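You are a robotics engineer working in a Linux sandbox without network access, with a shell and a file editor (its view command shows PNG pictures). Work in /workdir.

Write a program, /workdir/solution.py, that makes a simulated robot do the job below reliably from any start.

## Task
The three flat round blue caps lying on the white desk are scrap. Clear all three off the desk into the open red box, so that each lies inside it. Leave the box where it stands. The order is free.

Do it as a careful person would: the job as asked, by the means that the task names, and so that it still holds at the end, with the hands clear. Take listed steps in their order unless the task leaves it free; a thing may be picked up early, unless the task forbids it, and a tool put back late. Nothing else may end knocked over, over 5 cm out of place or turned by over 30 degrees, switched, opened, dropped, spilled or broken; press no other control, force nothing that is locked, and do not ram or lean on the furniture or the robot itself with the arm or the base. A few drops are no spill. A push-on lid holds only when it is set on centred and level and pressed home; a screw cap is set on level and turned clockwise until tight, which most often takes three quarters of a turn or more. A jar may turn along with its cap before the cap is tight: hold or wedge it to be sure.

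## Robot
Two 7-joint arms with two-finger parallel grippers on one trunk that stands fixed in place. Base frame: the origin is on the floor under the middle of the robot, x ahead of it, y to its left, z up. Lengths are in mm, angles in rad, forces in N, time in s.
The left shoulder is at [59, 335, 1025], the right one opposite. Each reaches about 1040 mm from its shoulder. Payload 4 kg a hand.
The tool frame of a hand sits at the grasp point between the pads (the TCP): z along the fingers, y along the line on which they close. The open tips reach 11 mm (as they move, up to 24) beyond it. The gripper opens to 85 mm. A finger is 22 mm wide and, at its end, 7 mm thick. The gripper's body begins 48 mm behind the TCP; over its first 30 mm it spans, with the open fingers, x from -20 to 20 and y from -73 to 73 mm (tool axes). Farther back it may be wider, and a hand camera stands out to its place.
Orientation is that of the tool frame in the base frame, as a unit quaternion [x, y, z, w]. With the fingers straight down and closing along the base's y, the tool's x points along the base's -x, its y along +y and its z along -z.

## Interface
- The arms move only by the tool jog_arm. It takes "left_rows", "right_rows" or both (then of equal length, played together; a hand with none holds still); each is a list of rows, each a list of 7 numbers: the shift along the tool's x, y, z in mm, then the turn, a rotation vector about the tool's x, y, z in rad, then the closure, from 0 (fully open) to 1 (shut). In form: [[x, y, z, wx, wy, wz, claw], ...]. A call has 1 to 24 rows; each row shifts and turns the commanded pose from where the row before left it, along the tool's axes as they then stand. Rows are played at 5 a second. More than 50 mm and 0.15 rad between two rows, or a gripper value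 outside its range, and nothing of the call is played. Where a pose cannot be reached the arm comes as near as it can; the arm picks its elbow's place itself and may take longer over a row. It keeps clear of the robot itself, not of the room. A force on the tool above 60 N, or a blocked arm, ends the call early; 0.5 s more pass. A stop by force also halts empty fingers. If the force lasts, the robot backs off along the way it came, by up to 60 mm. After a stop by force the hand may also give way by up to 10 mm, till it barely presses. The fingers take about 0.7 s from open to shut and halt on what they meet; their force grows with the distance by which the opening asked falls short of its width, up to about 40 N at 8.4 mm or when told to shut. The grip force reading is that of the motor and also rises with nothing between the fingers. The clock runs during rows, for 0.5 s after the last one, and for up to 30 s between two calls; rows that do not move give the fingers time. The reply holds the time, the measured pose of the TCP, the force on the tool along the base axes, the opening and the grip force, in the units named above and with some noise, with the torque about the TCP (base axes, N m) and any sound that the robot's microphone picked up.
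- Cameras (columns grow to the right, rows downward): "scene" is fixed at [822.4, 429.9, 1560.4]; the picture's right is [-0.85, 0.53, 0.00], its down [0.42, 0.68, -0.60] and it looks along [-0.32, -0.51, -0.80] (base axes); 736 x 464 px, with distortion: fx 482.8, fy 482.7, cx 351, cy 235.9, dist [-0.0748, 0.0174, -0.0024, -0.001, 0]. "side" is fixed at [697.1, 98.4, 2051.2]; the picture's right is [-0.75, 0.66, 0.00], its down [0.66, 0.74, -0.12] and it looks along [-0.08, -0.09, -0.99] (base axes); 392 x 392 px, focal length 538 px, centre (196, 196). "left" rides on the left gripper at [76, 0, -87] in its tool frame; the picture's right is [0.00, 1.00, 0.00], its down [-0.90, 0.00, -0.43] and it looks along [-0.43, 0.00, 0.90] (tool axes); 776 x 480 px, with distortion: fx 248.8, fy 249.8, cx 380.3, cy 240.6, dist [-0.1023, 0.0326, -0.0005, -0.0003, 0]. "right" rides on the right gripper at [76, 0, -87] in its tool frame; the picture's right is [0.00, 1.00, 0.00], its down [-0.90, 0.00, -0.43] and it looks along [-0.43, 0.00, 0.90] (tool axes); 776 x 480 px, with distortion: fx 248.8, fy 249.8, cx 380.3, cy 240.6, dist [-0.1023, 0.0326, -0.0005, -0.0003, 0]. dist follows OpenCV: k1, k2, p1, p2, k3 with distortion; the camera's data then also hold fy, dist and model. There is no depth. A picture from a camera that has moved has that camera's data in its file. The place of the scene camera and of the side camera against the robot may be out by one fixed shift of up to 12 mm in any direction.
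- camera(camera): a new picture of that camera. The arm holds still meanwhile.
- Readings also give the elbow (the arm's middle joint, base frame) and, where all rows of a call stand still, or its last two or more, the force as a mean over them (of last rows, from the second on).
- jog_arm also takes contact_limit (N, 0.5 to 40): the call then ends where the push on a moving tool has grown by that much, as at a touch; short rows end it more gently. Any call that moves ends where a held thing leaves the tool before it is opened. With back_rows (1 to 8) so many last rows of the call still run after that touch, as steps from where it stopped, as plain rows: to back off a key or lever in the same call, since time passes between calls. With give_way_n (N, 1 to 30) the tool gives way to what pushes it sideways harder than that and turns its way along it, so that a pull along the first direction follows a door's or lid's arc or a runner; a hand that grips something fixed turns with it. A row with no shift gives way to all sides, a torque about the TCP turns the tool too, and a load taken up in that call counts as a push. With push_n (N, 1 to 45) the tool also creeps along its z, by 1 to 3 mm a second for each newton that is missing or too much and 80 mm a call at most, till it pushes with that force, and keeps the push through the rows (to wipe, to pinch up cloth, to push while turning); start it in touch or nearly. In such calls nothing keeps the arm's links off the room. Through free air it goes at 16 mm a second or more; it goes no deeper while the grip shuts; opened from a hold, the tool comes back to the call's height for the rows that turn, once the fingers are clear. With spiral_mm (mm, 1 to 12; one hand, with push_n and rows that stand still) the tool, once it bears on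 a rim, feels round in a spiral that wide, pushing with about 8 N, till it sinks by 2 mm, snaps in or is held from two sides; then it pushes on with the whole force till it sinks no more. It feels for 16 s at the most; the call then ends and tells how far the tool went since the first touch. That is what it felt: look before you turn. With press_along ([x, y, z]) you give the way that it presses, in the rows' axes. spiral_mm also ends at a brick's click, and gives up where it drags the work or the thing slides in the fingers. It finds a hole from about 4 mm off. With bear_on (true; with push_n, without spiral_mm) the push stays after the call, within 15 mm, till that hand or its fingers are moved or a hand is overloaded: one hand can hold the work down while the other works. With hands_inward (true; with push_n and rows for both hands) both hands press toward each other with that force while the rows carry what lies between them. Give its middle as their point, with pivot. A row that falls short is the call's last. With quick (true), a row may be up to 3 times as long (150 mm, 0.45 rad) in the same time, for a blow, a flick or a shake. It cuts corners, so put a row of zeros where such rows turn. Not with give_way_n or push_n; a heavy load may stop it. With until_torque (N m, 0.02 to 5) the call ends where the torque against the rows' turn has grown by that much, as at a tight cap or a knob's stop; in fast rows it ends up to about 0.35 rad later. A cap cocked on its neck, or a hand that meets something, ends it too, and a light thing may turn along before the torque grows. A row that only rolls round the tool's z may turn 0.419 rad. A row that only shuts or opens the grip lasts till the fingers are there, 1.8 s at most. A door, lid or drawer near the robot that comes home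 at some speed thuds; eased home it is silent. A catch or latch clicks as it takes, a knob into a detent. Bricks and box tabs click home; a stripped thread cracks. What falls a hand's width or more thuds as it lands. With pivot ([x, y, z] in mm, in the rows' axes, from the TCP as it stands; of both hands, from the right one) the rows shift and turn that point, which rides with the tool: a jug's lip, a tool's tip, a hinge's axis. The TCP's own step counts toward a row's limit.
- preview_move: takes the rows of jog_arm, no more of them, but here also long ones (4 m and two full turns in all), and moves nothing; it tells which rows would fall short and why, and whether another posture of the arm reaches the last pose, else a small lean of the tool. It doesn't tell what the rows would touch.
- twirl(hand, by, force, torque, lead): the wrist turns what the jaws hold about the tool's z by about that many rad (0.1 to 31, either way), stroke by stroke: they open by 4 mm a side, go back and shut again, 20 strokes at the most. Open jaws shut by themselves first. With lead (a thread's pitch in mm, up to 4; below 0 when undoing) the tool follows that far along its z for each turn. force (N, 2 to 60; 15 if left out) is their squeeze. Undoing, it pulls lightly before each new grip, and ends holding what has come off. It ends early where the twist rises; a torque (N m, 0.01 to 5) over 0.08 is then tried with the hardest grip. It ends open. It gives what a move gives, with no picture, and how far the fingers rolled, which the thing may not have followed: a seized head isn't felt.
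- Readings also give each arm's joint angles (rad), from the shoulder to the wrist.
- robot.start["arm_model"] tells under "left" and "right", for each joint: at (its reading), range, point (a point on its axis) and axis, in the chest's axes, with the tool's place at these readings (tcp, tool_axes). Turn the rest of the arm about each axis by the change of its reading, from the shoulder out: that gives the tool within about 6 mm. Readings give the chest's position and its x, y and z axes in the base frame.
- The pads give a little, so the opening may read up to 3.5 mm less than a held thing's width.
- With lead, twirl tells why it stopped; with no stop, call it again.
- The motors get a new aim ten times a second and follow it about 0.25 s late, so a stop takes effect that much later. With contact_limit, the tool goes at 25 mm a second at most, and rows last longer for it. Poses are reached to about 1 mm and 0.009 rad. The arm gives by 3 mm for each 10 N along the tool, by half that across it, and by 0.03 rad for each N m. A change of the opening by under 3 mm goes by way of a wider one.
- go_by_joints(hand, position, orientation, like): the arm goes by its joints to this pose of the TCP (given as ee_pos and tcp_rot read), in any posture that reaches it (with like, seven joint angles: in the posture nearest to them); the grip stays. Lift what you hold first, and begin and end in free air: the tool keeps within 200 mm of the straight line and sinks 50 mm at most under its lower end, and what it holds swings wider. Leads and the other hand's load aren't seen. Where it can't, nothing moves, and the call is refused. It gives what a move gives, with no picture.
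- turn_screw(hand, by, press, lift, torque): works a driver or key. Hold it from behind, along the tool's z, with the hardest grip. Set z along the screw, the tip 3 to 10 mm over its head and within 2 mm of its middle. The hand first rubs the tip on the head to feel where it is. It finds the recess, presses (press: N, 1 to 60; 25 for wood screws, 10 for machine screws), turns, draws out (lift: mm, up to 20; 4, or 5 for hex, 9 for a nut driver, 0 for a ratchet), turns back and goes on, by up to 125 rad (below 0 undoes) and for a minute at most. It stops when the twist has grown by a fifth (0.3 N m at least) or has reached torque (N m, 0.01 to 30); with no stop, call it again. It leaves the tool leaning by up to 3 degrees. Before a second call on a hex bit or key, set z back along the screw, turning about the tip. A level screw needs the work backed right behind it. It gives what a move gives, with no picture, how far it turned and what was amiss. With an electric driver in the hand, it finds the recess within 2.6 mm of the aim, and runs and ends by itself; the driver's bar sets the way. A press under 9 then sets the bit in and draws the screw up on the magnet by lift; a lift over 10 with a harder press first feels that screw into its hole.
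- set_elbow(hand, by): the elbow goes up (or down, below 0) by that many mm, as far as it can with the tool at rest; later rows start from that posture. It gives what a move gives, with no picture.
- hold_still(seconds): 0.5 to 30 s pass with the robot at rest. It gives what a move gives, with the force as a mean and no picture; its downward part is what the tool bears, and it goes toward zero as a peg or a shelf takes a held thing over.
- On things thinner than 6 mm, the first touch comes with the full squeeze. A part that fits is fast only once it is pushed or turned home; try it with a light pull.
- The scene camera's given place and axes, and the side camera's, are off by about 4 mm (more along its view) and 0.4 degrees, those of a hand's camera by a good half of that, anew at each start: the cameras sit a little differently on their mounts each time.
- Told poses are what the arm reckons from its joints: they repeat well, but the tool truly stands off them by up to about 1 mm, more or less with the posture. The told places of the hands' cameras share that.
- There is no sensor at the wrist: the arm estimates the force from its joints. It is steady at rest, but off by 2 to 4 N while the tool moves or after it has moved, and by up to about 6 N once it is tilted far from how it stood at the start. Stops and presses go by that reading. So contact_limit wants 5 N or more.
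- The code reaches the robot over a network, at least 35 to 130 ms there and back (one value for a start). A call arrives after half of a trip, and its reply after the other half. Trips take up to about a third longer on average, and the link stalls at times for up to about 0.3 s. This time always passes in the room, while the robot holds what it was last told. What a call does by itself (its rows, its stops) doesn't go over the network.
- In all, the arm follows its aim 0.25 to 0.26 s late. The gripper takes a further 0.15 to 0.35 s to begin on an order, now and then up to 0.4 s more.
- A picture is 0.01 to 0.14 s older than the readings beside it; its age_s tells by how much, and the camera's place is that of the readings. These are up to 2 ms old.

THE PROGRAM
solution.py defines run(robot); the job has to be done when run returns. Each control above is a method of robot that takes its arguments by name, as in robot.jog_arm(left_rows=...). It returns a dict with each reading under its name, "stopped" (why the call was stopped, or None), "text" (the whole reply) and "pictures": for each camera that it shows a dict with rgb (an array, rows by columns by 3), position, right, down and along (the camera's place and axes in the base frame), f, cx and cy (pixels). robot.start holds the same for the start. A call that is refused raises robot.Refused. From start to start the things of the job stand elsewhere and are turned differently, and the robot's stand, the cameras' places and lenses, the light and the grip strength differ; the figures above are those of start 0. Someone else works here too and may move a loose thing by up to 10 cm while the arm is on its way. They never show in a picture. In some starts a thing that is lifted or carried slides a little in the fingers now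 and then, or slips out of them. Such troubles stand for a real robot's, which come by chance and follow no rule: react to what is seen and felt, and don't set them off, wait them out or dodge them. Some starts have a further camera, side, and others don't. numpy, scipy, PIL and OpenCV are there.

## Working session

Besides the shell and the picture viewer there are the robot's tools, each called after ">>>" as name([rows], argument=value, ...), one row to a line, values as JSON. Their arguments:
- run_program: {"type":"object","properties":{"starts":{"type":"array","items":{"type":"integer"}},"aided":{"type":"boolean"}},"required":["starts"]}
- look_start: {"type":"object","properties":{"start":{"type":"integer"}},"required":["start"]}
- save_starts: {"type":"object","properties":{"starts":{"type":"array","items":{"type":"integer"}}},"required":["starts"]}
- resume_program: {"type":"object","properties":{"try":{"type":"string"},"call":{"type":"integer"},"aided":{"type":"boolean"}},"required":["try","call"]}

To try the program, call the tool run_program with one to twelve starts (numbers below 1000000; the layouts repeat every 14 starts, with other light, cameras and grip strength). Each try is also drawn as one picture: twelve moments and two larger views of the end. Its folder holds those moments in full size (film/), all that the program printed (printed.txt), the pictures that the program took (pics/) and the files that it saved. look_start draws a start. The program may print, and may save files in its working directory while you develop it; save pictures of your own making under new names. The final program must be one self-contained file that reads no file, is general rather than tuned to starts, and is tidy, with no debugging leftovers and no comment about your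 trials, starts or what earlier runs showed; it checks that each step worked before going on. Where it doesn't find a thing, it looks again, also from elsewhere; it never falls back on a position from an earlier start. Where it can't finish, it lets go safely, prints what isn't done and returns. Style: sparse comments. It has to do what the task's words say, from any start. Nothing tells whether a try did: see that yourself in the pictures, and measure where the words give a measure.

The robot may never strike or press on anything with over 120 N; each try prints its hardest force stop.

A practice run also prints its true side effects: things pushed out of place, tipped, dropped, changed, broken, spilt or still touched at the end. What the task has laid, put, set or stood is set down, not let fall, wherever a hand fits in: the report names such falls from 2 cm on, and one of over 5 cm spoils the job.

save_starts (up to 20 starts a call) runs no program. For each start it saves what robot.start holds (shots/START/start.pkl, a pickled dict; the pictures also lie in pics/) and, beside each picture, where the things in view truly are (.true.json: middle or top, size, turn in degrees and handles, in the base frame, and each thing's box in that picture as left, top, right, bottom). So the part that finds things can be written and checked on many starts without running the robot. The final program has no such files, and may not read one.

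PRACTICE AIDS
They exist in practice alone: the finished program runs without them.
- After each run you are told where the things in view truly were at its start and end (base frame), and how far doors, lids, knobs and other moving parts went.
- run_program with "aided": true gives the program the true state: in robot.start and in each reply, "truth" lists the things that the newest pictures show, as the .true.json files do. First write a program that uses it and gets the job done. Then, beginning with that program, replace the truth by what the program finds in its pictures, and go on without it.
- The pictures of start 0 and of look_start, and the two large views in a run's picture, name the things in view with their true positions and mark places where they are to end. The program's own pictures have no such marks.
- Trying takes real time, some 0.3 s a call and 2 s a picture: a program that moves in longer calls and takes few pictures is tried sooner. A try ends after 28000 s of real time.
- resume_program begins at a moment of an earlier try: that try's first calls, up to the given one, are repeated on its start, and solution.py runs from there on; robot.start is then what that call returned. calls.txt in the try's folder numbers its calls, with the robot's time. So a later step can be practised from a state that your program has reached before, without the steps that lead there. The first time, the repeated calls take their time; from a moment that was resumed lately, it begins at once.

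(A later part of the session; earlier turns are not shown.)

```bash
cd /workdir && cat dev/main.py
```

```text
"""Clear the three blue caps off the desk into the red box. Lengths in mm, angles in rad."""
from collections import namedtuple
from copy import copy
from itertools import product

import cv2
import numpy as np
from scipy.optimize import least_squares
from scipy.spatial.transform import Rotation

CAP_COUNT = 3
CAP_RADIUS, CAP_HEIGHT, FLANGE_HEIGHT = 20.0, 8.0, 6.0
BOX_HALF = np.array([75.0, 45.0])
BOX_HEIGHT, BOX_WALL, BOX_FLOOR, BOX_CORNER = 55.0, 3.0, 4.0, 8.0
USUAL_DESK_HEIGHT = 740.0

FULL_OPENING, PICK_OPENING, RELEASE_OPENING = 85.0, 58.0, 47.0
PAD_HALF = 11.0
CAMERA_IN_TOOL = np.array([76.0, 0.0, -87.0])
FREE_SIGHT = np.radians(28)  # the hand camera sees past the fingers up to this angle from tool z

CARRY_HEIGHT = BOX_HEIGHT + 20.0
TIP_CLEARANCE = 1.0
WALL_MARGIN = 4.0
LARGEST_DROP = 16.0
SPOT_GRID = np.arange(-44, 45, 4.0), np.arange(-17.5, 18, 2.5)
SPOTS = np.array(list(product(*SPOT_GRID)))
MAX_ROUNDS = 14

UP = np.array([0.0, 0.0, 1.0])
SIDES = {"left": 1, "right": -1}

Pose = namedtuple("Pose", "position axes")
Plan = namedtuple("Plan", "cost pose")


class Setback(Exception):
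    """A step did not work; the job goes on from a fresh look."""


# Geometry

def norm(vectors):
    return np.linalg.norm(vectors, axis=-1)


def unit(angle):
    return np.stack([np.cos(angle), np.sin(angle)], axis=-1)


def nearest_turn(angle, reference):
    return reference + (angle - reference + np.pi) % (2 * np.pi) - np.pi


def raised(pose, by):
    return Pose(pose.position + by * UP, pose.axes)


def tool_axes(heading, lean=0.0, roll=0.0):
    """Fingers down with the camera towards heading, then turned about tool y and tool x."""
    c, s = unit(heading)
    upright = np.array([[c, s, 0.0], [s, -c, 0.0], [0.0, 0.0, -1.0]])
    return upright @ Rotation.from_euler("YX", [lean, roll]).as_matrix()


def heading_and_tilt(axes):
    tilt = np.cross(-UP, axes[:, 2])
    tilt = tilt / np.sinc(np.arcsin(norm(tilt)) / np.pi)
    x_axis = Rotation.from_rotvec(-tilt).apply(axes[:, 0])
    return np.arctan2(x_axis[1], x_axis[0]), tilt


def tip_reach(opening):
    """How far the fingertips stand beyond the TCP; they swing on a 57.5 mm link."""
    return np.sqrt(57.5 ** 2 - (opening / 2 - 5.7) ** 2) - 33.0


def hand_outline(opening):
    """Points on the hand's outline in the tool frame."""
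    pad, tip = opening / 2, tip_reach(2 * CAP_RADIUS)
    edges = [((PAD_HALF, pad, tip), (PAD_HALF, pad + 7, tip), 2),
             ((0, pad, tip), (0, pad + 7, tip), 2),
             ((PAD_HALF, pad + 13, tip - 6), (PAD_HALF, pad + 13, tip - 33), 7),
             ((13, pad + 13, tip - 37), (13, pad + 31, tip - 46), 7),
             ((13, pad + 31, tip - 50), (13, 72, -62), 5),
             ((20, pad + 12, tip - 38), (20, pad + 8, -60), 9),
             ((20, pad, tip - 38), (38, 20, -78), 5)]
    quarter = np.vstack([np.linspace(*edge) for edge in edges])
    camera = list(product((50, 75, 100), (-25, 25), (-70,)))
    return np.vstack([quarter * (sx, sy, 1) for sx, sy in product((-1, 1), repeat=2)] + [camera])


def cap_outline():
    """Points on a level cap, from the middle of its flange."""
    ring = unit(np.linspace(0, 2 * np.pi, 16, endpoint=False))
    return np.vstack([np.c_[ring * CAP_RADIUS, np.full(16, -2.0)],
                      np.c_[ring[::2] * 13, np.full(8, -FLANGE_HEIGHT)]])


class Box(namedtuple("Box", "x y yaw foot")):
    @property
    def middle(self):
        return np.array([self.x, self.y])

    @property
    def axes(self):
        return unit(np.array([self.yaw, self.yaw + np.pi / 2]))

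    def local(self, points):
        return (points[..., :2] - self.middle) @ self.axes.T

    def distance(self, points):
        """Level distance from the outer wall, negative inside."""
        beyond = np.abs(self.local(points)) - BOX_HALF + BOX_CORNER
        return norm(np.maximum(beyond, 0)) + np.minimum(beyond.max(axis=-1), 0) - BOX_CORNER

    def holds(self, point):
        return self.distance(point) < 0

    def shift_from(self, other):
        return norm(self.middle - other.middle) + BOX_HALF[0] * abs(np.sin(self.yaw - other.yaw))


# Vision

class View:
    def __init__(self, picture, shift=0.0):
        self.rgb = cv2.GaussianBlur(picture["rgb"].astype(np.float32), (0, 0), 0.6)
        self.origin = np.array(picture["position"], float) + shift
        self.axes = np.array([picture["right"], picture["down"], picture["along"]], float)
        self.lens = np.array([[picture["f"], 0, picture["cx"]],
                              [0, picture.get("fy", picture["f"]), picture["cy"]], [0, 0, 1.0]])
        self.distortion = np.array(picture.get("dist", np.zeros(5)), float)
        r, g, b = self.rgb.transpose(2, 0, 1)
        self.blue = (b > 1.9 * r + 6) & (b > 1.45 * g + 6)
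        self.red = (r > 1.3 * g + 6) & (r > 1.15 * b + 6)
        green = (g > 1.15 * r + 6) & (g > 1.15 * b + 6)
        grey = self.rgb.mean(axis=2)
        coloured = self.blue | self.red | green
        self.dark = ~coloured & (grey < 0.4 * np.percentile(grey, 95))
        self.light = ~coloured & ~self.dark

    def seen_from(self, origin, axes):
        """The same picture with the camera's place given in another frame."""
        view = copy(self)
        view.origin, view.axes = (self.origin - origin) @ axes, self.axes @ axes
        return view

    def pixels(self, points):
        local = (points.reshape(-1, 3) - self.origin) @ self.axes.T
        local[:, 2] = np.maximum(local[:, 2], 1.0)
        pixels = cv2.projectPoints(local, np.zeros(3), np.zeros(3), self.lens, self.distortion)[0]
        return pixels.reshape(points.shape[:-1] + (2,))

    def sample(self, image, points, outside=0.0):
        pixels = np.rint(self.pixels(points))
        inside = ((pixels >= 0) & (pixels < image.shape[1::-1])).all(axis=-1)
        column, row = np.moveaxis(pixels * inside[..., None], -1, 0).astype(int)
        return np.where(inside, image[row, column], outside)

    def rays(self, pixels):
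        flat = cv2.undistortPointsIter(pixels.reshape(-1, 1, 2).astype(float), self.lens,
                                       self.distortion, None, None, (cv2.TERM_CRITERIA_COUNT, 30, 0))
        rays = np.c_[flat[:, 0], np.ones(len(flat))] @ self.axes
        return rays[rays[:, 2] < -0.4 * norm(rays)]

    def hits(self, rays, height):
        return self.origin[:2] + rays[:, :2] / rays[:, 2:] * (height - self.origin[2])

    def outlines(self, mask, least_area):
        """Outer contours of the mask in pixels, the largest first."""
        fine = cv2.resize(mask.astype(np.uint8) * 255, None, fx=3, fy=3) > 100
        contours = cv2.findContours(fine.astype(np.uint8), cv2.RETR_EXTERNAL, cv2.CHAIN_APPROX_NONE)[0]
        contours = sorted(contours, key=cv2.contourArea, reverse=True)
        return [((c[::3, 0] - 1) / 3).astype(np.float32) for c in contours
                if cv2.contourArea(c) > 9 * least_area]


def sectors_covered(offsets, count=24):
    angles = np.arctan2(offsets[:, 1], offsets[:, 0])
    return len(np.unique(np.floor(angles / (2 * np.pi) * count))) / count


def circles(middle, radii, height):
    ring = unit(np.linspace(0, 2 * np.pi, 36, endpoint=False))
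    points = np.vstack([middle + radius * ring for radius in radii])
    return np.c_[points, np.full(len(points), height)]


def is_filled(view, middle, height):
    """Whether a disc is blue all over, but for what the box or the dark hand hides of it."""
    face = circles(middle, (9, 13, 16), height)
    blue = view.sample(view.blue, face).mean()
    hidden = view.sample(view.red | view.dark, face, outside=1.0).mean()
    return blue > 0.85 or (blue > 0.42 and view.sample(view.light, face).mean() < 0.12 and hidden > 0.1)


def find_caps(view, height):
    """Middles of the cap-sized blue discs at this height; a disc may be half hidden."""
    caps = []
    for outline in view.outlines(view.blue, 25):
        rays = view.rays(outline)
        if len(rays) < 16:
            continue
        edge = view.hits(rays, height)
        along = np.roll(edge, -3, axis=0) - np.roll(edge, 3, axis=0)
        inward = along[:, ::-1] * (1, -1) / np.maximum(norm(along), 1e-6)[:, None]
        inward *= -np.sign(cv2.contourArea(edge.astype(np.float32), oriented=True))
        slack = 1.3 + 0.002 * norm(view.origin - np.append(edge[0], height))
        for _ in range(CAP_COUNT + 1):
            guesses = (edge + CAP_RADIUS * inward)[::len(edge) // 200 + 1]
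            offsets = guesses[:, None] - edge
            votes = (abs(norm(offsets) - CAP_RADIUS) < slack) & ((offsets * inward).sum(-1) > 0)
            middle = guesses[votes.sum(axis=1).argmax()]
            near = norm(edge - middle) < CAP_RADIUS + 6
            middle = least_squares(lambda m: norm(edge[near] - m) - CAP_RADIUS, middle,
                                   loss="cauchy", f_scale=slack / 2).x
            offsets = middle - edge
            facing = (offsets * inward).sum(axis=-1) > 0.8 * norm(offsets)
            on_rim = (abs(norm(offsets) - CAP_RADIUS) < slack) & facing
            if (sectors_covered(offsets[on_rim]) > 0.42 and is_filled(view, middle, height)
                    and all(norm(middle - cap) > 12 for cap in caps)):
                caps.append(middle)
            keep = abs(norm(offsets) - CAP_RADIUS) > slack
            edge, inward = edge[keep], inward[keep]
            if len(edge) < 16:
                break
    return caps


def find_box(view, desk=None):
    """Fit the box to the red silhouette; without a desk height, that is fitted too."""
    outlines = view.outlines(view.red, 150)
    if not outlines:
        return None
    edge = np.vstack([o for o in outlines if cv2.contourArea(o) >= 0.15 * cv2.contourArea(outlines[0])])
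    hull = cv2.convexHull(edge)
    convex = np.array([cv2.pointPolygonTest(hull, point.tolist(), True) < 6 for point in edge])
    in_frame = ((edge > 2) & (edge < np.array(view.red.shape[::-1]) - 3)).all(axis=1)
    rays = view.rays(edge[convex & in_frame]) if (convex & in_frame).any() else []
    if len(rays) < 40:
        return None
    rays = rays[::len(rays) // 250 + 1]
    levels = np.linspace(0, BOX_HEIGHT, 12)[:, None, None]

    def as_box(values):
        return Box(*values) if desk is None else Box(*values[:3], desk)

    def misfit(values):
        box = as_box(values)
        return box.distance(view.hits(rays, box.foot + levels)).min(axis=0)

    foot = USUAL_DESK_HEIGHT if desk is None else desk
    seen = view.hits(rays, foot + BOX_HEIGHT / 2)
    fits = []
    for yaw in np.arange(4) * np.pi / 4:
        values = [*seen.mean(axis=0), yaw] + [foot] * (desk is None)
        for scale in (8.0, 1.0):
            fit = least_squares(misfit, values, loss="cauchy", f_scale=scale, x_scale="jac", max_nfev=40)
            values = fit.x
        fits.append(fit)
    best = min(fits, key=lambda fit: fit.cost)
    box = as_box(best.x)
    matched = abs(best.fun) < 1.5 + 0.002 * norm(view.origin - (box.x, box.y, box.foot))
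    spread = sectors_covered(box.local(view.hits(rays[matched], box.foot + BOX_HEIGHT / 2)) / BOX_HALF)
    return box if matched.mean() > 0.65 and spread > 0.5 else None


def lies_on_white(view, cap, desk):
    """Whether most of what borders on the cap is the light desk, or the box standing before it."""
    return view.sample(view.light | view.red, circles(cap, (CAP_RADIUS + 12,), desk), outside=0.5).mean() > 0.5


def clutter_at(view, points):
    """Whether a hand camera shows something dark or coloured at these places, the hand itself aside."""
    clutter = ~view.light
    clutter[int(view.lens[1, 2] + 15):] = False
    return view.sample(clutter, points)


# Planning

class Hold(namedtuple("Hold", "offset axes")):
    """Where the middle of a held cap's flange is and how the cap lies, in the tool frame."""

    @classmethod
    def for_pick(cls, axes):
        """The grip with the lowest fingertip corner just off the desk and the flange well on the pads."""
        slope = axes[2, 0]
        tcp_height = TIP_CLEARANCE - tip_reach(2 * CAP_RADIUS) * axes[2, 2] + PAD_HALF * abs(slope)
        x = -8.0 * slope
        return cls(np.array([x, 0.0, (FLANGE_HEIGHT - tcp_height - x * slope) / axes[2, 2]]), axes.T)

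    def pose_at(self, middle, axes):
        return Pose(middle - axes @ self.offset, axes)


def plan_pick(arm, cap, others, box, view=None):
    """The reachable grip that keeps the hand clearest of everything else, as upright as may be."""
    outline = hand_outline(PICK_OPENING)
    footprint = np.array(list(product((-14, -7, 0, 7, 14), (-50, -43, -36, -29, 29, 36, 43, 50))))
    middle = np.append(cap, box.foot + FLANGE_HEIGHT)
    plans = []
    for turn in np.radians(np.arange(-120, 121, 10)):
        heading = arm.bearing(cap) + turn
        crowding = 0.0
        if view is not None:
            crowding = clutter_at(view, middle + footprint @ tool_axes(heading)[:, :2].T).mean()
        for lean in np.radians(np.arange(-20, 31, 2.5)):
            axes = tool_axes(heading, lean)
            pose = Hold.for_pick(axes).pose_at(middle, axes)
            if not (arm.reaches(pose) and arm.reaches(raised(pose, CARRY_HEIGHT))):
                continue
            points = pose.position + outline @ axes.T
            height = points[:, 2] - box.foot
            gaps = [np.hypot(np.maximum(box.distance(points), 0), np.maximum(height - BOX_HEIGHT, 0))]
            gaps += [np.hypot(np.maximum(norm(points[:, :2] - other) - CAP_RADIUS, 0),
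                              2 * np.maximum(height - CAP_HEIGHT, 0)) for other in others]
            gap = np.min(gaps)
            cost = (max(0, 16 - gap) + 8 * max(0, 6 - gap) + 80 * crowding
                    + 10 * abs(lean) + 40 * lean ** 2 + 1.5 * abs(turn))
            if gap > 1:
                plans.append(Plan(cost, pose))
    return min(plans, key=lambda plan: plan.cost, default=None)


def lowest_heights(points, inside, margin):
    """For each spot, how low over the box floor these points may go; all in the box's axes."""
    over_rim = BOX_HEIGHT - BOX_FLOOR + margin - 1 - points[:, 2]
    room = BOX_HALF - BOX_WALL - margin
    along, across = [np.where(abs(SPOT_GRID[i][:, None] + points[:, i]) > room[i], over_rim, 0).max(axis=1)
                     for i in range(2)]
    heights = np.maximum(np.maximum.outer(along, across).ravel(), 0.5 - points[:, 2].min())
    low = points[points[:, 2] < points[:, 2].min() + CAP_HEIGHT + 1]
    for cap in inside:
        over_cap = ((SPOTS[:, None] + low[:, :2] - cap) ** 2).sum(axis=-1) < (CAP_RADIUS + 1.5) ** 2
        heights = np.maximum(heights, np.where(over_cap, CAP_HEIGHT + 1 - low[:, 2], 0).max(axis=1))
    return heights


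def overlap(caps, others):
    return 3 * np.maximum(2 * CAP_RADIUS + 5 - norm(caps[:, None] - others), 0)


def placings(arm, hold, box, inside, margin):
    """Cost and pose for each spot. The hand fits the box lengthwise only, and leans to get at its ends."""
    outline = np.vstack([hand_outline(RELEASE_OPENING) - hold.offset, cap_outline() @ hold.axes.T])
< truncated lines 349-472 >
...rn (pose.position + hand_outline(RELEASE_OPENING) @ pose.axes.T)[:, 2].min()

    def with_tips_at(self, pose, height):
        return raised(pose, height - self.lowest_point(pose))

    def viewpoint(self, point, desk, height, room):
        """Fingertips at this height over the desk, camera over the point with room to spare past the fingers."""
        heading = self.bearing(point)
        for lean in np.radians(np.arange(0, 36, 2.5)):
            axes = tool_axes(heading, lean)
            pose = self.with_tips_at(Pose(np.zeros(3), axes), desk + height)
            camera = pose.position + axes @ CAMERA_IN_TOOL
            back = max(0.0, room - (camera[2] - desk) * np.tan(FREE_SIGHT - lean))
            pose.position[:2] = point - back * unit(heading) - camera[:2]
            if self.reaches(pose):
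                return pose
        return None

    def park(self):
        if not self.parked:
            self.move(Pose(self.shoulder + (330.0, 0.0, 30.0), tool_axes(0.0)), step=45.0)
            self.parked = True

    def look(self):
        picture = self.job.robot.camera(camera=self.name)["pictures"][self.name]
        return View(picture, shift=-self.camera_error * self.pose.axes[:, 1])


# The job

class Job:
    def __init__(self, robot):
        self.robot = robot
        self.state = dict(robot.start)
        self.fixed_cameras = {name: np.zeros(3) for name in robot.start["pictures"] if name not in SIDES}
        self.arms = [Arm(self, name) for name in SIDES]
        self.box = None
        self.desk = None
        self.desk_felt = False
        self.pick_pose = None
        self.attempts = []

    def nearest_arm(self, point):
        return min(self.arms, key=lambda arm: norm(point - arm.shoulder[:2]))

    def use(self, arm):
        for other in self.arms:
            if other is not arm:
                other.park()
        self.arm = arm

    def fixed_views(self):
        for name, shift in self.fixed_cameras.items():
            yield View(self.robot.camera(camera=name)["pictures"][name], shift)

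    def align_fixed_cameras(self, views):
        """Shift the fixed cameras so that they place the box where the hand camera does."""
        for name, view in zip(self.fixed_cameras, views):
            box = find_box(view, self.desk)
            if box is not None and norm(self.box.middle - box.middle) < 40:
                self.fixed_cameras[name][:2] += self.box.middle - box.middle

    def caps_in(self, view):
        """The caps that this view shows on the desk and in the box."""
        box = self.box
        on_desk, in_box = [], []
        for cap in find_caps(view, box.foot + FLANGE_HEIGHT):
            if box.holds(cap):
                depth = view.origin[2] - box.foot - FLANGE_HEIGHT
                in_box.append(cap + (view.origin[:2] - cap) * BOX_FLOOR / depth)
            elif norm(cap - box.middle) < 550 and lies_on_white(view, cap, box.foot):
                on_desk.append(cap)
        return on_desk, in_box

    def view_from_above(self, point, height, room):
        """A picture from over the point by the arm in use; None if it cannot get there."""
        pose = self.arm.viewpoint(point, self.desk, height, room)
        if pose is None:
            return None
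        self.arm.move(pose, step=25.0 if self.arm.gripping else 40.0)
        return self.arm.look()

    def update_box(self, view):
        box = find_box(view, self.desk)
        if box is not None:
            self.box = box
        return box is not None

    def arm_over(self, point, height, room):
        """Keep the arm in use if it can look at the point, else change to the other."""
        if self.arm.viewpoint(point, self.desk, height, room) is None:
            self.use(self.nearest_arm(point))

    def locate_box(self):
        """Find the box roughly from afar, then closely with a hand camera; this gives the desk's height."""
        for arm in self.arms:
            arm.park()
        views = list(self.fixed_views())
        guesses = [box for box in map(find_box, views) if box is not None]
        guesses += [Box(self.arm.shoulder[0] + 600, y, 0.0, USUAL_DESK_HEIGHT + 100) for y in (0, 250, -250)]
        for guess in guesses:
            self.use(self.nearest_arm(guess.middle))
            for _ in range(3):
                self.desk = guess.foot
                view = self.view_from_above(guess.middle, 150.0, 110.0)
                box = view and find_box(view)
                if not box:
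                    break
                if norm(box.middle - guess.middle) < 50 and abs(box.foot - guess.foot) < 40:
                    self.box, self.desk = box, box.foot
                    self.align_fixed_cameras(views)
                    return
                guess = box
        raise Setback("the red box was not found")

    def survey(self):
        """Look into the box and over the desk, from more places until all caps are accounted for."""
        self.arm_over(self.box.middle, 150.0, 110.0)
        view = self.view_from_above(self.box.middle, 150.0, 110.0)
        if view is None or not self.update_box(view):
            self.locate_box()
            view = self.arm.look()
        on_desk, in_box = self.caps_in(view)
        for view in self.further_views():
            seen = self.caps_in(view)[0]
            on_desk += [cap for cap in seen if all(norm(cap - known) > 30 for known in on_desk)]
            if len(on_desk) + len(in_box) >= CAP_COUNT:
                break
        return on_desk, in_box

    def further_views(self):
        yield from self.fixed_views()
        for offset in ((-130, 0), (-100, -170), (-100, 130), (60, 0)):
            point = self.box.middle + offset
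            self.arm_over(point, 220.0, 130.0)
            view = self.view_from_above(point, 220.0, 130.0)
            if view is not None:
                yield view
        self.arm.park()
        yield from self.fixed_views()

    def choose(self, on_desk, in_box):
        """The hardest cap goes first, while the box has most room, and by the arm that does it best."""
        choices = []
        for cap in on_desk:
            tried = [arm for spot, arm in self.attempts if norm(cap - spot) < 25]
            options = []
            for arm in self.arms:
                pick = plan_pick(arm, cap, [other for other in on_desk if other is not cap], self.box)
                place = pick and plan_place(arm, Hold.for_pick(pick.pose.axes), self.box, in_box, len(on_desk) - 1)
                if place:
                    options.append((pick.cost + place.cost + 4 * (arm is not self.arm) + 10 * tried.count(arm), arm))
            if options:
                cost, arm = min(options, key=lambda option: option[0])
                choices.append(((len(tried), -cost), arm, cap))
        if not choices:
            raise Setback("no cap that is left can be gripped and brought to the box")
        return min(choices, key=lambda choice: choice[0])[1:]

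    def sight_cap(self, view, expected, within):
        seen = self.caps_in(view)[0]
        cap = min(seen, key=lambda cap: norm(cap - expected), default=None)
        if cap is None or norm(cap - expected) > within:
            raise Setback("the cap is no longer where it was seen")
        return cap, [other for other in seen if other is not cap]

    def pick(self, cap, on_desk):
        arm = self.arm
        arm.opening = PICK_OPENING
        view = self.view_from_above(cap, CARRY_HEIGHT + 35, 65.0)
        if view is None:
            raise Setback("the cap is out of reach")
        unseen = [other for other in on_desk if other is not cap]
        cap, others = self.sight_cap(view, cap, 35)
        others += [other for other in unseen if all(norm(other - seen) > 30 for seen in others + [cap])]
        self.update_box(view)
        plan = plan_pick(arm, cap, others, self.box, view)
        if plan is None:
            raise Setback("there is no room for the fingers round the cap")
        axes, planned_box = plan.pose.axes, self.box
        hold = Hold.for_pick(axes)

        def grip_pose(above):
            return hold.pose_at(np.append(cap, self.desk + FLANGE_HEIGHT + above), axes)

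        arm.move(grip_pose(CARRY_HEIGHT))
        view = arm.look()
        cap, _ = self.sight_cap(view, cap, 8)
        if self.update_box(view) and self.box.shift_from(planned_box) > 12:
            raise Setback("the box has been moved")
        if arm.feel_down(grip_pose(14.0), 6.0, 10.0) > 4:
            raise Setback("the hand met something on its way down to the cap")
        cap, _ = self.sight_cap(arm.look(), cap, 6)
        arm.move(grip_pose(4.0 if self.desk_felt else 9.0))

        # The tips swing out as they shut, so the touch with open fingers lies below the grip pose.
        swing = -axes[2, 2] * (tip_reach(2 * CAP_RADIUS) - tip_reach(PICK_OPENING)) + TIP_CLEARANCE
        depth = 6.0 if self.desk_felt else 10.0
        short = arm.feel_down(grip_pose(-swing - depth), 1.0, 7.0)
        if short < 1.5 or (self.desk_felt and short - depth > 3):
            raise Setback("the fingertips did not meet the desk where expected")
        cap, _ = self.sight_cap(arm.look(), cap, 5)
        self.desk, self.desk_felt = self.desk + short - depth, True
        self.box = self.box._replace(foot=self.desk)

        arm.settle(grip_pose(0.0))
        self.pick_pose = arm.pose
        arm.set_opening(0.0)
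        if not CAP_RADIUS < arm.width < 2 * CAP_RADIUS + 4:
            self.pick_pose = None
            arm.set_opening(PICK_OPENING)
            raise Setback("the fingers did not close on the cap")
        self.measure_camera_error(cap)
        arm.move(grip_pose(CARRY_HEIGHT), step=15.0)
        return hold

    def measure_camera_error(self, cap):
        """A gripped cap lies midway between the pads, which shows the camera's sideways error."""
        pose = self.arm.pose
        for seen in find_caps(self.arm.look(), self.desk + FLANGE_HEIGHT):
            if norm(seen - cap) < 10:
                self.arm.camera_error += (seen - pose.position[:2]) @ pose.axes[:2, 1]

    def checked_hold(self, view, hold):
        """The hold as the hand camera shows it now, since the cap may have slid."""
        pose = self.arm.pose
        view = view.seen_from(pose.position + pose.axes @ hold.offset, pose.axes @ hold.axes)
        for seen in find_caps(view, 0.0):
            if norm(seen) < 14:
                return hold._replace(offset=hold.offset + (hold.axes[:, :2] @ seen) * (1, 0, 1))
        return hold

    def place(self, hold, still_to_come):
        arm, margin = self.arm, WALL_MARGIN
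        for _ in range(5):
            view = self.view_from_above(self.box.middle, CARRY_HEIGHT + 10, 90.0)
            if view is None or not self.update_box(view):
                self.refind_box()
                continue
            held = self.checked_hold(view, hold)
            plan = plan_place(arm, held, self.box, self.caps_in(view)[1], still_to_come, margin)
            if plan is None:
                raise Setback("this arm cannot reach into the box")
            planned_box = self.box
            hover = arm.with_tips_at(plan.pose, self.desk + CARRY_HEIGHT)
            arm.move(hover, step=20.0)
            view = arm.look()
            if not self.update_box(view) or self.box.shift_from(planned_box) > 4:
                continue
            if norm(self.checked_hold(view, hold).offset - held.offset) > 2.5:
                continue
            short = arm.feel_down(raised(plan.pose, 10.0), 6.0, 8.0) + 10.0
            if arm.gripping and short < 12:
                short = arm.feel_down(plan.pose, 1.5, 7.0)
            if not arm.gripping:
                raise Setback("the cap slipped out of the fingers")
            if short < (4 if margin == WALL_MARGIN else 18) and self.is_in_box(held):
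                self.let_go()
                return
            arm.move(hover, step=15.0)
            margin = WALL_MARGIN + 2
        raise Setback("the cap could not be lowered into the box")

    def is_in_box(self, hold):
        pose, view = self.arm.pose, self.arm.look()
        middle = pose.position + pose.axes @ hold.offset
        around = circles(middle[:2], (CAP_RADIUS + 8, CAP_RADIUS + 16), self.desk + BOX_FLOOR)
        return view.sample(view.red, around).mean() > view.sample(view.light, around).mean()

    def refind_box(self):
        for view in self.fixed_views():
            if self.update_box(view):
                return
        view = self.view_from_above(self.box.middle, 240.0, 150.0)
        if view is None or not self.update_box(view):
            raise Setback("the red box is no longer to be seen")

    def let_go(self):
        arm = self.arm
        arm.set_opening(RELEASE_OPENING)
        if arm.width < RELEASE_OPENING - 4:
            arm.set_opening(RELEASE_OPENING)
        self.pick_pose = None
        self.rise()

    def rise(self):
        arm = self.arm
        goal = arm.with_tips_at(arm.pose, self.desk + CARRY_HEIGHT)
        if goal.position[2] > arm.pose.position[2] + 2:
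            arm.move(goal, step=15.0)

    def recover(self):
        """Bring the hand up clear of everything; a cap still held goes back to where it was taken."""
        arm = self.arm
        if self.desk is None:
            return
        self.rise()
        if arm.gripping and self.pick_pose is not None:
            arm.move(raised(self.pick_pose, CARRY_HEIGHT), step=25.0)
            arm.feel_down(self.pick_pose, 3.0, 8.0)
            self.let_go()
        self.pick_pose = None
        arm.opening = PICK_OPENING

    def clear_desk(self):
        """Returns what is left undone, or None."""
        undone = "the caps could not be looked for"
        for _ in range(MAX_ROUNDS):
            try:
                self.recover()
                if self.box is None:
                    self.locate_box()
                on_desk, in_box = self.survey()
                if not on_desk and len(in_box) >= CAP_COUNT:
                    return None
                undone = f"{len(in_box)} of {CAP_COUNT} caps seen in the box, {len(on_desk)} on the desk"
                if not on_desk:
                    return undone
                arm, cap = self.choose(on_desk, in_box)
                self.use(arm)
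                self.attempts.append((cap, arm))
                self.place(self.pick(cap, on_desk), len(on_desk) - 1)
            except (Setback, self.robot.Refused) as trouble:
                print("Setback:", trouble)
        return undone

    def withdraw(self):
        try:
            self.recover()
            self.arm.park()
        except (Setback, self.robot.Refused) as trouble:
            print("The hand could not be withdrawn:", trouble)


def run(robot):
    job = Job(robot)
    undone = job.clear_desk()
    job.withdraw()
    print(f"Not done: {undone}." if undone else "All three caps lie in the box.")
```

```bash
cd /workdir && cat dev/debug.py; cat dev/build.sh; cat dev/lg; ls runs; ls dev; cat dev/t1.py; cat dev/t2.py
```

```text
# ---- development logging ----
_run = run
def _wrap(owner, name, show):
    f = owner[name] if isinstance(owner, dict) else getattr(owner, name)
    def g(*a, **k):
        r = f(*a, **k)
        show(r, *a, **k)
        return r
    if isinstance(owner, dict): owner[name] = g
    else: setattr(owner, name, g)
_r = lambda v, n=1: np.round(np.array(v, float), n).tolist()
def _play(r, arm, steps, **k):
    st = arm.job.state; n = arm.name
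    print(f"  t={st['clock']} {n} rows={len(steps)} {k or ''} p={st[n+'_ee_pos']} w={st[n+'_gripper_width']} F={st[n+'_contact_force']} q4={st[n+'_joint angles'][3]} q7={st[n+'_joint angles'][6]} el={st[n+'_elbow'][2]} {(r or '')[:90]}", *[l for l in st['text'].split('\n') if 'sound' in l or 'hear' in l or 'thud' in l])
_wrap(Arm, 'play', _play)
_wrap(globals(), 'find_box', lambda r, *a: print('    box', r and _r([r.x, r.y, np.degrees(r.yaw), r.foot])))
_wrap(Job, 'caps_in', lambda r, *a: print('    caps desk', _r(r[0]), 'box', _r(r[1])))
_wrap(Job, 'choose', lambda r, *a: print('CHOOSE', r[0].name, _r(r[1])))
_wrap(Job, 'measure_camera_error', lambda r, j, *a: print('    camerr', _r(j.arm.camera_error), 'desk', _r(j.desk)))
_wrap(Job, 'checked_hold', lambda r, j, v, h: print('    slid', _r(r.offset - h.offset), 'UNSEEN' if r is h else ''))
def _pl(r, arm, hold, box, inside, n, *m):
    if r and m:
        c = r.pose.position + r.pose.axes @ hold.offset; h, t = heading_and_tilt(r.pose.axes)
        print('PLACE uv', _r(box.local(c)), 'xy', _r(c[:2]), 'drop', _r(c[2] - box.foot - 9), 'h', _r(np.degrees(h), 0), 'tilt', _r(np.degrees(norm(t)), 0), 'inside', _r(box.local(np.reshape(inside, (-1, 2)))))
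_wrap(globals(), 'plan_place', _pl)
def _pk(r, arm, cap, others, box, *v):
    if r and v:
        h, t = heading_and_tilt(r.pose.axes); print('PICK', _r(cap), 'cost', _r(r.cost), 'h', _r(np.degrees(h), 0), 'lean', _r(np.degrees(norm(t)), 0))
_wrap(globals(), 'plan_pick', _pk)
import builtins as _b
_log = open('log.txt', 'w')
def print(*a):
    _b.print(*a, file=_log, flush=True)
    if str(a[0]).startswith(('Setback', 'Not done', 'All three', 'The hand')): _b.print(*a)
cd /workdir; if [ "$1" = final ]; then cp dev/main.py solution.py; else cat dev/main.py dev/debug.py > solution.py; fi
#!/bin/sh
sed "s/stopped in row/STOP/; s/(left hand): the force.*//; s/(right hand): the force.*//; s/{'contact_limit': /L/; s/ q7=[^ ]* el=[^ ]*//; s/, /,/g" "$@" | cut -c1-150
002_start0
003_start12
004_start0
004_start1
005_start2
005_start3
005_start4
005_start5
005_start6
005_start7
a.png
b.png
build.sh
caps.png
debug.py
explore.py
lg
m_left_0.png
m_left_12.png
m_left_18.png
m_left_6.png
m_right_0.png
m_right_12.png
m_right_18.png
m_right_6.png
m_scene_0.png
m_scene_12.png
m_scene_18.png
m_scene_6.png
m_side_0.png
m_side_12.png
m_side_18.png
m_side_6.png
main.py
prof.py
side.png
t1.py
t2.py
t3.py
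t4.py
import sys,pickle,json,time,numpy as np
sys.path.insert(0,'dev')
from main import *
for i in range(20):
    s=pickle.load(open(f'shots/{i}/start.pkl','rb'))
    T={}
    for c in s['pictures']:
        for th in json.load(open(f'shots/{i}/pics/000_{c}.true.json'))['things']: T[th['name']]=th
    tb=T['reject box']; tc=np.array([t['centre'][:2] for n,t in T.items() if 'cap' in n])
    for c,p in s['pictures'].items():
        t0=time.time(); v=View(p); b=find_box(v); t1=time.time()
        caps=find_caps(v,(b.foot if b else 760)+6)
        be=None if b is None else np.round([b.x-tb['centre'][0],b.y-tb['centre'][1],(np.degrees(b.yaw)-tb['yaw']+90)%180-90,b.foot-760],1).tolist()
        print(i,c,be,[round(float(norm(tc-k).min()),1) for k in caps],f'{t1-t0:.2f} {time.time()-t1:.2f}')
import sys,pickle,json,time,numpy as np
sys.path.insert(0,'dev')
from main import *
ims=[]
for n,c in [('p01_left','left'),('p03_left','left'),('p06_left','left'),('p09_right','right')]:
    p=pickle.load(open(f'runs/002_start0/{n}.pkl','rb'))['pictures'][c]
    v=View(p); print(n,find_box(v),find_box(v,760),np.round(find_caps(v,766),1).tolist())
    S=3
    im=cv2.resize(p['rgb'][:,:,::-1].copy(),None,fx=S,fy=S,interpolation=cv2.INTER_CUBIC)
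    o=v.outlines(v.red,150)[0]
    for q in o: cv2.circle(im,tuple(np.rint(q*S+1).astype(int).tolist()),0,(0,255,255),-1)
    pts=[]
    for k,(sx,sy) in enumerate([(1,1),(-1,1),(-1,-1),(1,-1)]):
        for a in np.linspace(0,np.pi/2,6): pts.append(np.array([sx*37,sy*67])+8*unit(a+k*np.pi/2))
    pts=np.array(pts)+[770,50]
    pts=np.vstack([np.linspace(pts[i],pts[(i+1)%24],8) for i in range(24)])
    for z in (760,815):
        px=v.pixels(np.c_[pts,np.full(len(pts),z)])
        cv2.polylines(im,[np.rint(px*S+1).astype(np.int32)],True,(0,255,0),1)
    x0,y0=np.maximum(o.min(0)*S-20,0).astype(int)
    crop=im[y0:y0+(400 if len(ims) in(0,3) else 800),x0:x0+780]; pad=np.zeros((800,780,3),np.uint8); pad[:crop.shape[0],:crop.shape[1]]=crop; ims.append(pad)
cv2.imwrite('dev/a.png',np.hstack([np.vstack([ims[0][:400],ims[3][:400]]),ims[1]]))
```

```bash
cd /workdir && sed -n 343,478p dev/main.py
```

```text
def placings(arm, hold, box, inside, margin):
    """Cost and pose for each spot. The hand fits the box lengthwise only, and leans to get at its ends."""
    outline = np.vstack([hand_outline(RELEASE_OPENING) - hold.offset, cap_outline() @ hold.axes.T])
    bearing = arm.bearing(box.middle)
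    headings = [nearest_turn(box.yaw + side + skew, bearing)
                for side in (-np.pi / 2, np.pi / 2) for skew in np.radians((-12, 0, 12))]
    headings = [heading for heading in headings if abs(heading - bearing) < np.radians(110)]
    costs, poses = np.full(len(SPOTS), np.inf), [None] * len(SPOTS)
    for angles in product(headings, np.radians(np.arange(-10, 31, 5)), np.radians(np.arange(-20, 21, 4))):
        axes = tool_axes(*angles)
        points = outline @ axes.T
        heights = lowest_heights(np.c_[points[:, :2] @ box.axes.T, points[:, 2]], inside, margin)
        drop = heights - FLANGE_HEIGHT
        slant = np.arccos(min(1.0, (axes @ hold.axes)[2, 2]))
        cost = drop + 3 * np.maximum(drop - 9, 0) + 5 * slant
        pose = hold.pose_at(np.c_[box.middle + SPOTS @ box.axes, box.foot + BOX_FLOOR + heights], axes)
        usable = (drop < LARGEST_DROP) & arm.reaches(pose) & arm.reaches(raised(pose, CARRY_HEIGHT))
        for i in np.flatnonzero(usable & (cost < costs)):
            costs[i], poses[i] = cost[i], Pose(pose.position[i], axes)
    return costs + overlap(SPOTS, inside).sum(axis=1), poses


def plan_place(arm, hold, box, inside, still_to_come, margin=WALL_MARGIN):
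    """The pose that brings the held cap down to a free part of the floor and leaves room for the rest."""
    inside = box.local(np.reshape(inside, (-1, 2)))
    costs, poses = placings(arm, hold, box, inside, margin)
    if not np.isfinite(costs).any():
        return None
    if still_to_come:
        nearer = arm.job.nearest_arm(box.middle)
        later = costs if nearer is arm else np.minimum(costs, placings(nearer, hold, box, inside, margin)[0])
        spots, later = SPOTS[np.isfinite(later)], later[np.isfinite(later)]
        second, mutual = overlap(SPOTS, spots) + later, overlap(spots, spots)
        if still_to_come > 1:
            second = np.array([(row[:, None] + row + mutual).min(axis=1) for row in second])
        costs = costs + 0.9 * second.min(axis=1)
    return Plan(costs.min(), poses[costs.argmin()])


# Motion

class Arm:
    def __init__(self, job, name):
        self.job, self.name, self.side = job, name, SIDES[name]
        joints = np.array(job.state["arm_model"][name]["point"])
        self.shoulder = np.array(job.state["chest position"]) + joints[1]
        self.span = 0.975 * (norm(joints[3] - joints[1]) + norm(joints[5] - joints[3]))
        self.hand_length = norm(job.state["arm_model"][name]["tcp"] - joints[5])
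        self.opening = FULL_OPENING
        self.camera_error = 0.0
        self.parked = False

    @property
    def pose(self):
        state = self.job.state
        return Pose(np.array(state[self.name + "_ee_pos"], float),
                    Rotation.from_quat(state[self.name + "_tcp_rot"]).as_matrix())

    @property
    def width(self):
        return self.job.state[self.name + "_gripper_width"]

    @property
    def gripping(self):
        return self.opening == 0 and self.width > 2.5

    def bearing(self, point):
        return np.arctan2(point[1] - self.shoulder[1], point[0] - self.shoulder[0])

    def reaches(self, pose):
        return norm(pose.position - self.hand_length * pose.axes[:, 2] - self.shoulder) < self.span

    def play(self, steps, **options):
        """Play the steps; returns why they were stopped, if they were."""
        rows = [[*map(float, step), 1.0 - self.opening / FULL_OPENING] for step in steps]
        for first in range(0, len(rows), 24):
            reply = self.job.robot.jog_arm(**{self.name + "_rows": rows[first:first + 24]}, **options)
            self.job.state.update(reply)
            if reply["stopped"]:
                return reply["stopped"]
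        return None

    def glide(self, goal, step, **options):
        """Go straight to the goal, turning the way that keeps the last joint within its range."""
        start = self.pose
        heading, tilt = heading_and_tilt(start.axes)
        end_heading, end_tilt = heading_and_tilt(goal.axes)
        wrist = self.job.state[self.name + "_joint angles"][6]
        heading = nearest_turn(heading, self.bearing(start.position) - self.side * wrist)
        end_heading = nearest_turn(end_heading, self.bearing(goal.position))
        travel = goal.position - start.position
        count = int(max(norm(travel) / step, np.hypot(end_heading - heading, norm(end_tilt - tilt)) / 0.13)) + 1
        path = [Rotation.from_rotvec(t).as_matrix() @ tool_axes(h) for h, t in
                zip(np.linspace(heading, end_heading, count + 1), np.linspace(tilt, end_tilt, count + 1))]
        self.parked = False
        return self.play([[*(a.T @ travel / count), *Rotation.from_matrix(a.T @ b).as_rotvec()]
                          for a, b in zip(path, path[1:])], **options)

    def settle(self, goal):
        """Make up for what friction and sag leave of a small move."""
        for _ in range(3):
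            self.move(goal)
            error = self.pose.position - goal.position
            if abs(error[2]) < 0.7 and norm(error) < 2:
                return

    def move(self, goal, step=35.0):
        for _ in range(2):
            held = self.gripping
            stopped = self.glide(goal, step)
            if held and not self.gripping:
                raise Setback("the cap slipped out of the fingers")
            if not stopped and norm(self.pose.position - goal.position) < 3.5:
                return
        raise Setback(f"the {self.name} hand did not get where it was sent ({stopped or 'out of reach'})")

    def feel_down(self, goal, step, limit):
        """Go down to the goal or to the first touch; returns how far above the goal it ended."""
        self.glide(goal, step, contact_limit=limit)
        return self.pose.position[2] - goal.position[2]

    def set_opening(self, opening):
        self.opening = opening
        self.play(np.zeros((2, 6)))

    def lowest_point(self, pose):
        return (pose.position + hand_outline(RELEASE_OPENING) @ pose.axes.T)[:, 2].min()

    def with_tips_at(self, pose, height):
        return raised(pose, height - self.lowest_point(pose))

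    def viewpoint(self, point, desk, height, room):
        """Fingertips at this height over the desk, camera over the point with room to spare past the fingers."""
        heading = self.bearing(point)
```

```bash
cd /workdir && ls runs/005_start6 runs/005_start6/pics | head -120; cat runs/005_start6/pics/001_*.json | head -40; cat shots/6/pics/000_scene.true.json | head -60; dev/lg runs/005_start6/log.txt | head -70
```

```text
runs/005_start6:
calls.txt
film
film.png
log.txt
pics
printed.txt
solution.py

runs/005_start6/pics:
000_left.json
000_left.png
000_right.json
000_right.png
000_scene.json
000_scene.png
000_side.json
000_side.png
007_scene.json
007_scene.png
008_side.json
008_side.png
010_left.json
010_left.png
013_left.json
013_left.png
014_scene.json
014_scene.png
016_left.json
016_left.png
019_left.json
019_left.png
021_left.json
021_left.png
025_left.json
025_left.png
028_left.json
028_left.png
032_left.json
032_left.png
033_scene.json
033_scene.png
035_left.json
035_left.png
036_scene.json
036_scene.png
038_left.json
038_left.png
039_scene.json
039_scene.png
041_left.json
041_left.png
042_scene.json
042_scene.png
044_left.json
044_left.png
045_scene.json
045_scene.png
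054_left.json
054_left.png
056_scene.json
056_scene.png
057_side.json
057_side.png
059_left.json
059_left.png
060_left.json
060_left.png
061_scene.json
061_scene.png
065_right.json
065_right.png
067_right.json
067_right.png
069_right.json
069_right.png
075_right.json
075_right.png
078_scene.json
078_scene.png
079_side.json
079_side.png
081_left.json
081_left.png
082_left.json
082_left.png
083_scene.json
083_scene.png
085_left.json
085_left.png
087_left.json
087_left.png
090_left.json
090_left.png
096_left.json
096_left.png
097_scene.json
097_scene.png
101_right.json
101_right.png
103_right.json
103_right.png
105_right.json
105_right.png
111_right.json
111_right.png
114_scene.json
114_scene.png
115_side.json
115_side.png
117_left.json
117_left.png
118_left.json
118_left.png
119_scene.json
119_scene.png
121_left.json
121_left.png
123_left.json
123_left.png
{"time_s": 0.0, "things": [{"name": "dispensed cylinder cap", "centre": [670.0, -121.0, 764.0], "size": [40.0, 40.0, 8.0], "yaw": -139.0, "tilt": 0, "foot_top_z": [760.0, 768.0], "box": [279, 325, 301, 343]}, {"name": "reject box", "centre": [770.0, 50.0, 787.0], "size": [150.0, 90.0, 55.0], "yaw": -90.0, "tilt": 0, "foot_top_z": [760.0, 815.0], "box": [344, 329, 437, 395]}, {"name": "stray cylinder cap", "centre": [641.0, 123.0, 764.0], "size": [40.0, 40.0, 8.0], "yaw": 104.0, "tilt": 0, "foot_top_z": [760.0, 768.0], "box": [405, 302, 425, 319]}, {"name": "cylinder cap", "centre": [571.0, 154.0, 764.0], "size": [40.0, 40.0, 8.0], "yaw": 142.0, "tilt": 0, "foot_top_z": [760.0, 768.0], "box": [414, 275, 433, 291]}]}  t=6.2 left rows=25  p=[390.2,335.6,1054.6] w=85.3 F=[0.1,-2.0,-0.3] q4=1.766 
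  t=12.4 right rows=25  p=[390.1,-335.5,1055.9] w=85.3 F=[1.2,0.5,1.8] q4=1.758 
    box None
    box [777.4,46.2,89.8,761.7]
  t=16.5 left rows=11  p=[714.4,72.9,934.2] w=85.3 F=[1.2,-0.7,0.4] q4=0.504 
    box [768.4,49.2,89.9,750.2]
    box [766.2,51.8,-89.4,750.2]
    box [777.7,45.7,89.8,750.2]
  t=18.5 left rows=1  p=[701.6,75.9,922.7] w=85.3 F=[0.1,-0.3,-0.5] q4=0.56 
    box [768.0,49.1,89.8,750.2]
    caps desk [[666.7,-123.8],[637.5,123.2],[566.8,154.8]] box []
    caps desk [[667.8,-125.2],[637.6,122.5]] box []
CHOOSE left [566.8,154.8]
  t=22.4 left rows=6  p=[494.9,180.3,882.5] w=58.4 F=[1.6,-1.3,-0.6] q4=1.709 
    caps desk [[568.5,153.4],[638.8,122.1]] box []
    box None
PICK [568.5,153.4] cost 0.0 h -20.0 lean 0.0
  t=24.0 left rows=3  p=[568.5,153.0,848.3] w=58.4 F=[-0.1,-0.7,-0.2] q4=1.443 
    caps desk [[638.6,122.0],[567.7,153.6]] box []
    box None
  t=27.1 left rows=11 L10.0} p=[567.8,153.9,788.0] w=58.4 F=[0.2,0.4,0.2] q4=1.494 
    caps desk [[638.8,121.9],[567.6,154.0]] box []
  t=28.1 left rows=1  p=[567.9,153.4,783.2] w=58.4 F=[0.1,-0.5,0.6] q4=1.504 
  t=30.6 left rows=24 L7.0} p=[567.3,153.4,779.1] w=58.4 F=[0.6,0.6,1.7] q4=1.508 STOP 10 
    caps desk [[639.0,121.6],[567.7,153.8]] box []
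  t=31.7 left rows=1  p=[568.5,154.1,783.4] w=58.4 F=[0.5,0.2,-0.6] q4=1.492 
  t=33.7 left rows=2  p=[568.3,154.1,783.4] w=39.6 F=[1.5,0.7,0.1] q4=1.494 
    camerr 1.1 desk 759.5
  t=36.2 left rows=5  p=[567.5,153.8,856.9] w=39.6 F=[0.1,-1.1,-0.9] q4=1.44 
  t=38.3 left rows=7  p=[697.3,78.3,868.8] w=39.6 F=[-0.9,0.7,0.4] q4=0.618 
    box None
    box [775.2,46.9,90.9,759.5]
  t=39.5 left rows=1  p=[704.5,75.9,866.2] w=39.6 F=[0.5,-0.4,-0.2] q4=0.524 
    box None
    box [775.2,46.9,-89.3,759.5]
  t=40.8 left rows=1  p=[705.2,75.0,868.3] w=39.6 F=[0.8,1.4,-0.3] q4=0.545 
    box None
    box [775.2,46.9,91.0,759.5]
  t=42.0 left rows=1  p=[704.6,75.1,866.2] w=39.6 F=[0.9,-0.3,0.2] q4=0.52 
    box None
    box [775.2,46.9,-89.3,759.5]
  t=43.2 left rows=1  p=[705.0,76.3,868.0] w=39.6 F=[0.1,-1.5,-0.5] q4=0.52 
    box None
    box [775.3,46.9,-89.2,759.5]
Setback: the cap could not be lowered into the box
  t=45.6 left rows=7  p=[567.7,153.1,858.2] w=39.6 F=[1.1,-1.3,0.8] q4=1.44 
  t=51.7 left rows=25 L8.0} p=[569.3,155.1,783.2] w=39.6 F=[1.5,-0.3,1.9] q4=1.496 
  t=53.0 left rows=2  p=[568.3,155.1,782.5] w=47.2 F=[1.1,0.1,-1.0] q4=1.492 
  t=54.6 left rows=5  p=[568.7,155.4,858.0] w=47.2 F=[-0.1,-0.3,-1.4] q4=1.431 
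  t=56.3 left rows=5  p=[712.3,72.6,932.5] w=58.4 F=[-0.7,-0.1,0.6] q4=0.545 
    box None
  t=59.9 left rows=10  p=[390.3,334.8,1054.5] w=58.4 F=[0.5,-1.2,-0.3] q4=1.768 
    box None
    box [768.1,49.7,89.8,761.8]
  t=64.0 left rows=11  p=[700.1,77.0,935.6] w=58.4 F=[0.2,0.4,0.1] q4=0.52 
    box [768.5,50.2,89.8,750.4]
    box [768.6,49.1,90.5,750.4]
    box [768.3,49.2,89.8,750.4]
    caps desk [[667.1,-122.4],[638.2,124.3],[567.2,156.6]] box []
    caps desk [[667.9,-124.3],[637.8,123.5]] box []
CHOOSE right [638.2,124.3]
  t=69.2 left rows=10  p=[390.5,335.1,1052.3] w=58.4 F=[-0.3,0.0,1.1] q4=1.775 
  t=72.3 right rows=13  p=[578.3,78.0,883.5] w=58.4 F=[0.2,-1.1,0.5] q4=0.771 
    caps desk [[643.3,122.2],[569.4,155.1],[674.1,-138.5]] box []
    box None
PICK [643.3,122.2] cost 2.0 h 38.0 lean 7.0
  t=73.7 right rows=3  p=[641.8,121.2,850.9] w=58.4 F=[-1.1,-0.9,-0.1] q4=0.539 
    caps desk [[640.5,119.6]] box []
    box None
  t=77.0 right rows=11 L10.0} p=[640.1,118.3,789.5] w=58.0 F=[-1.3,-0.8,0.6] q4=0.651 cat: 'runs/005_start6/pics/001_*.json': No such file or directory
```

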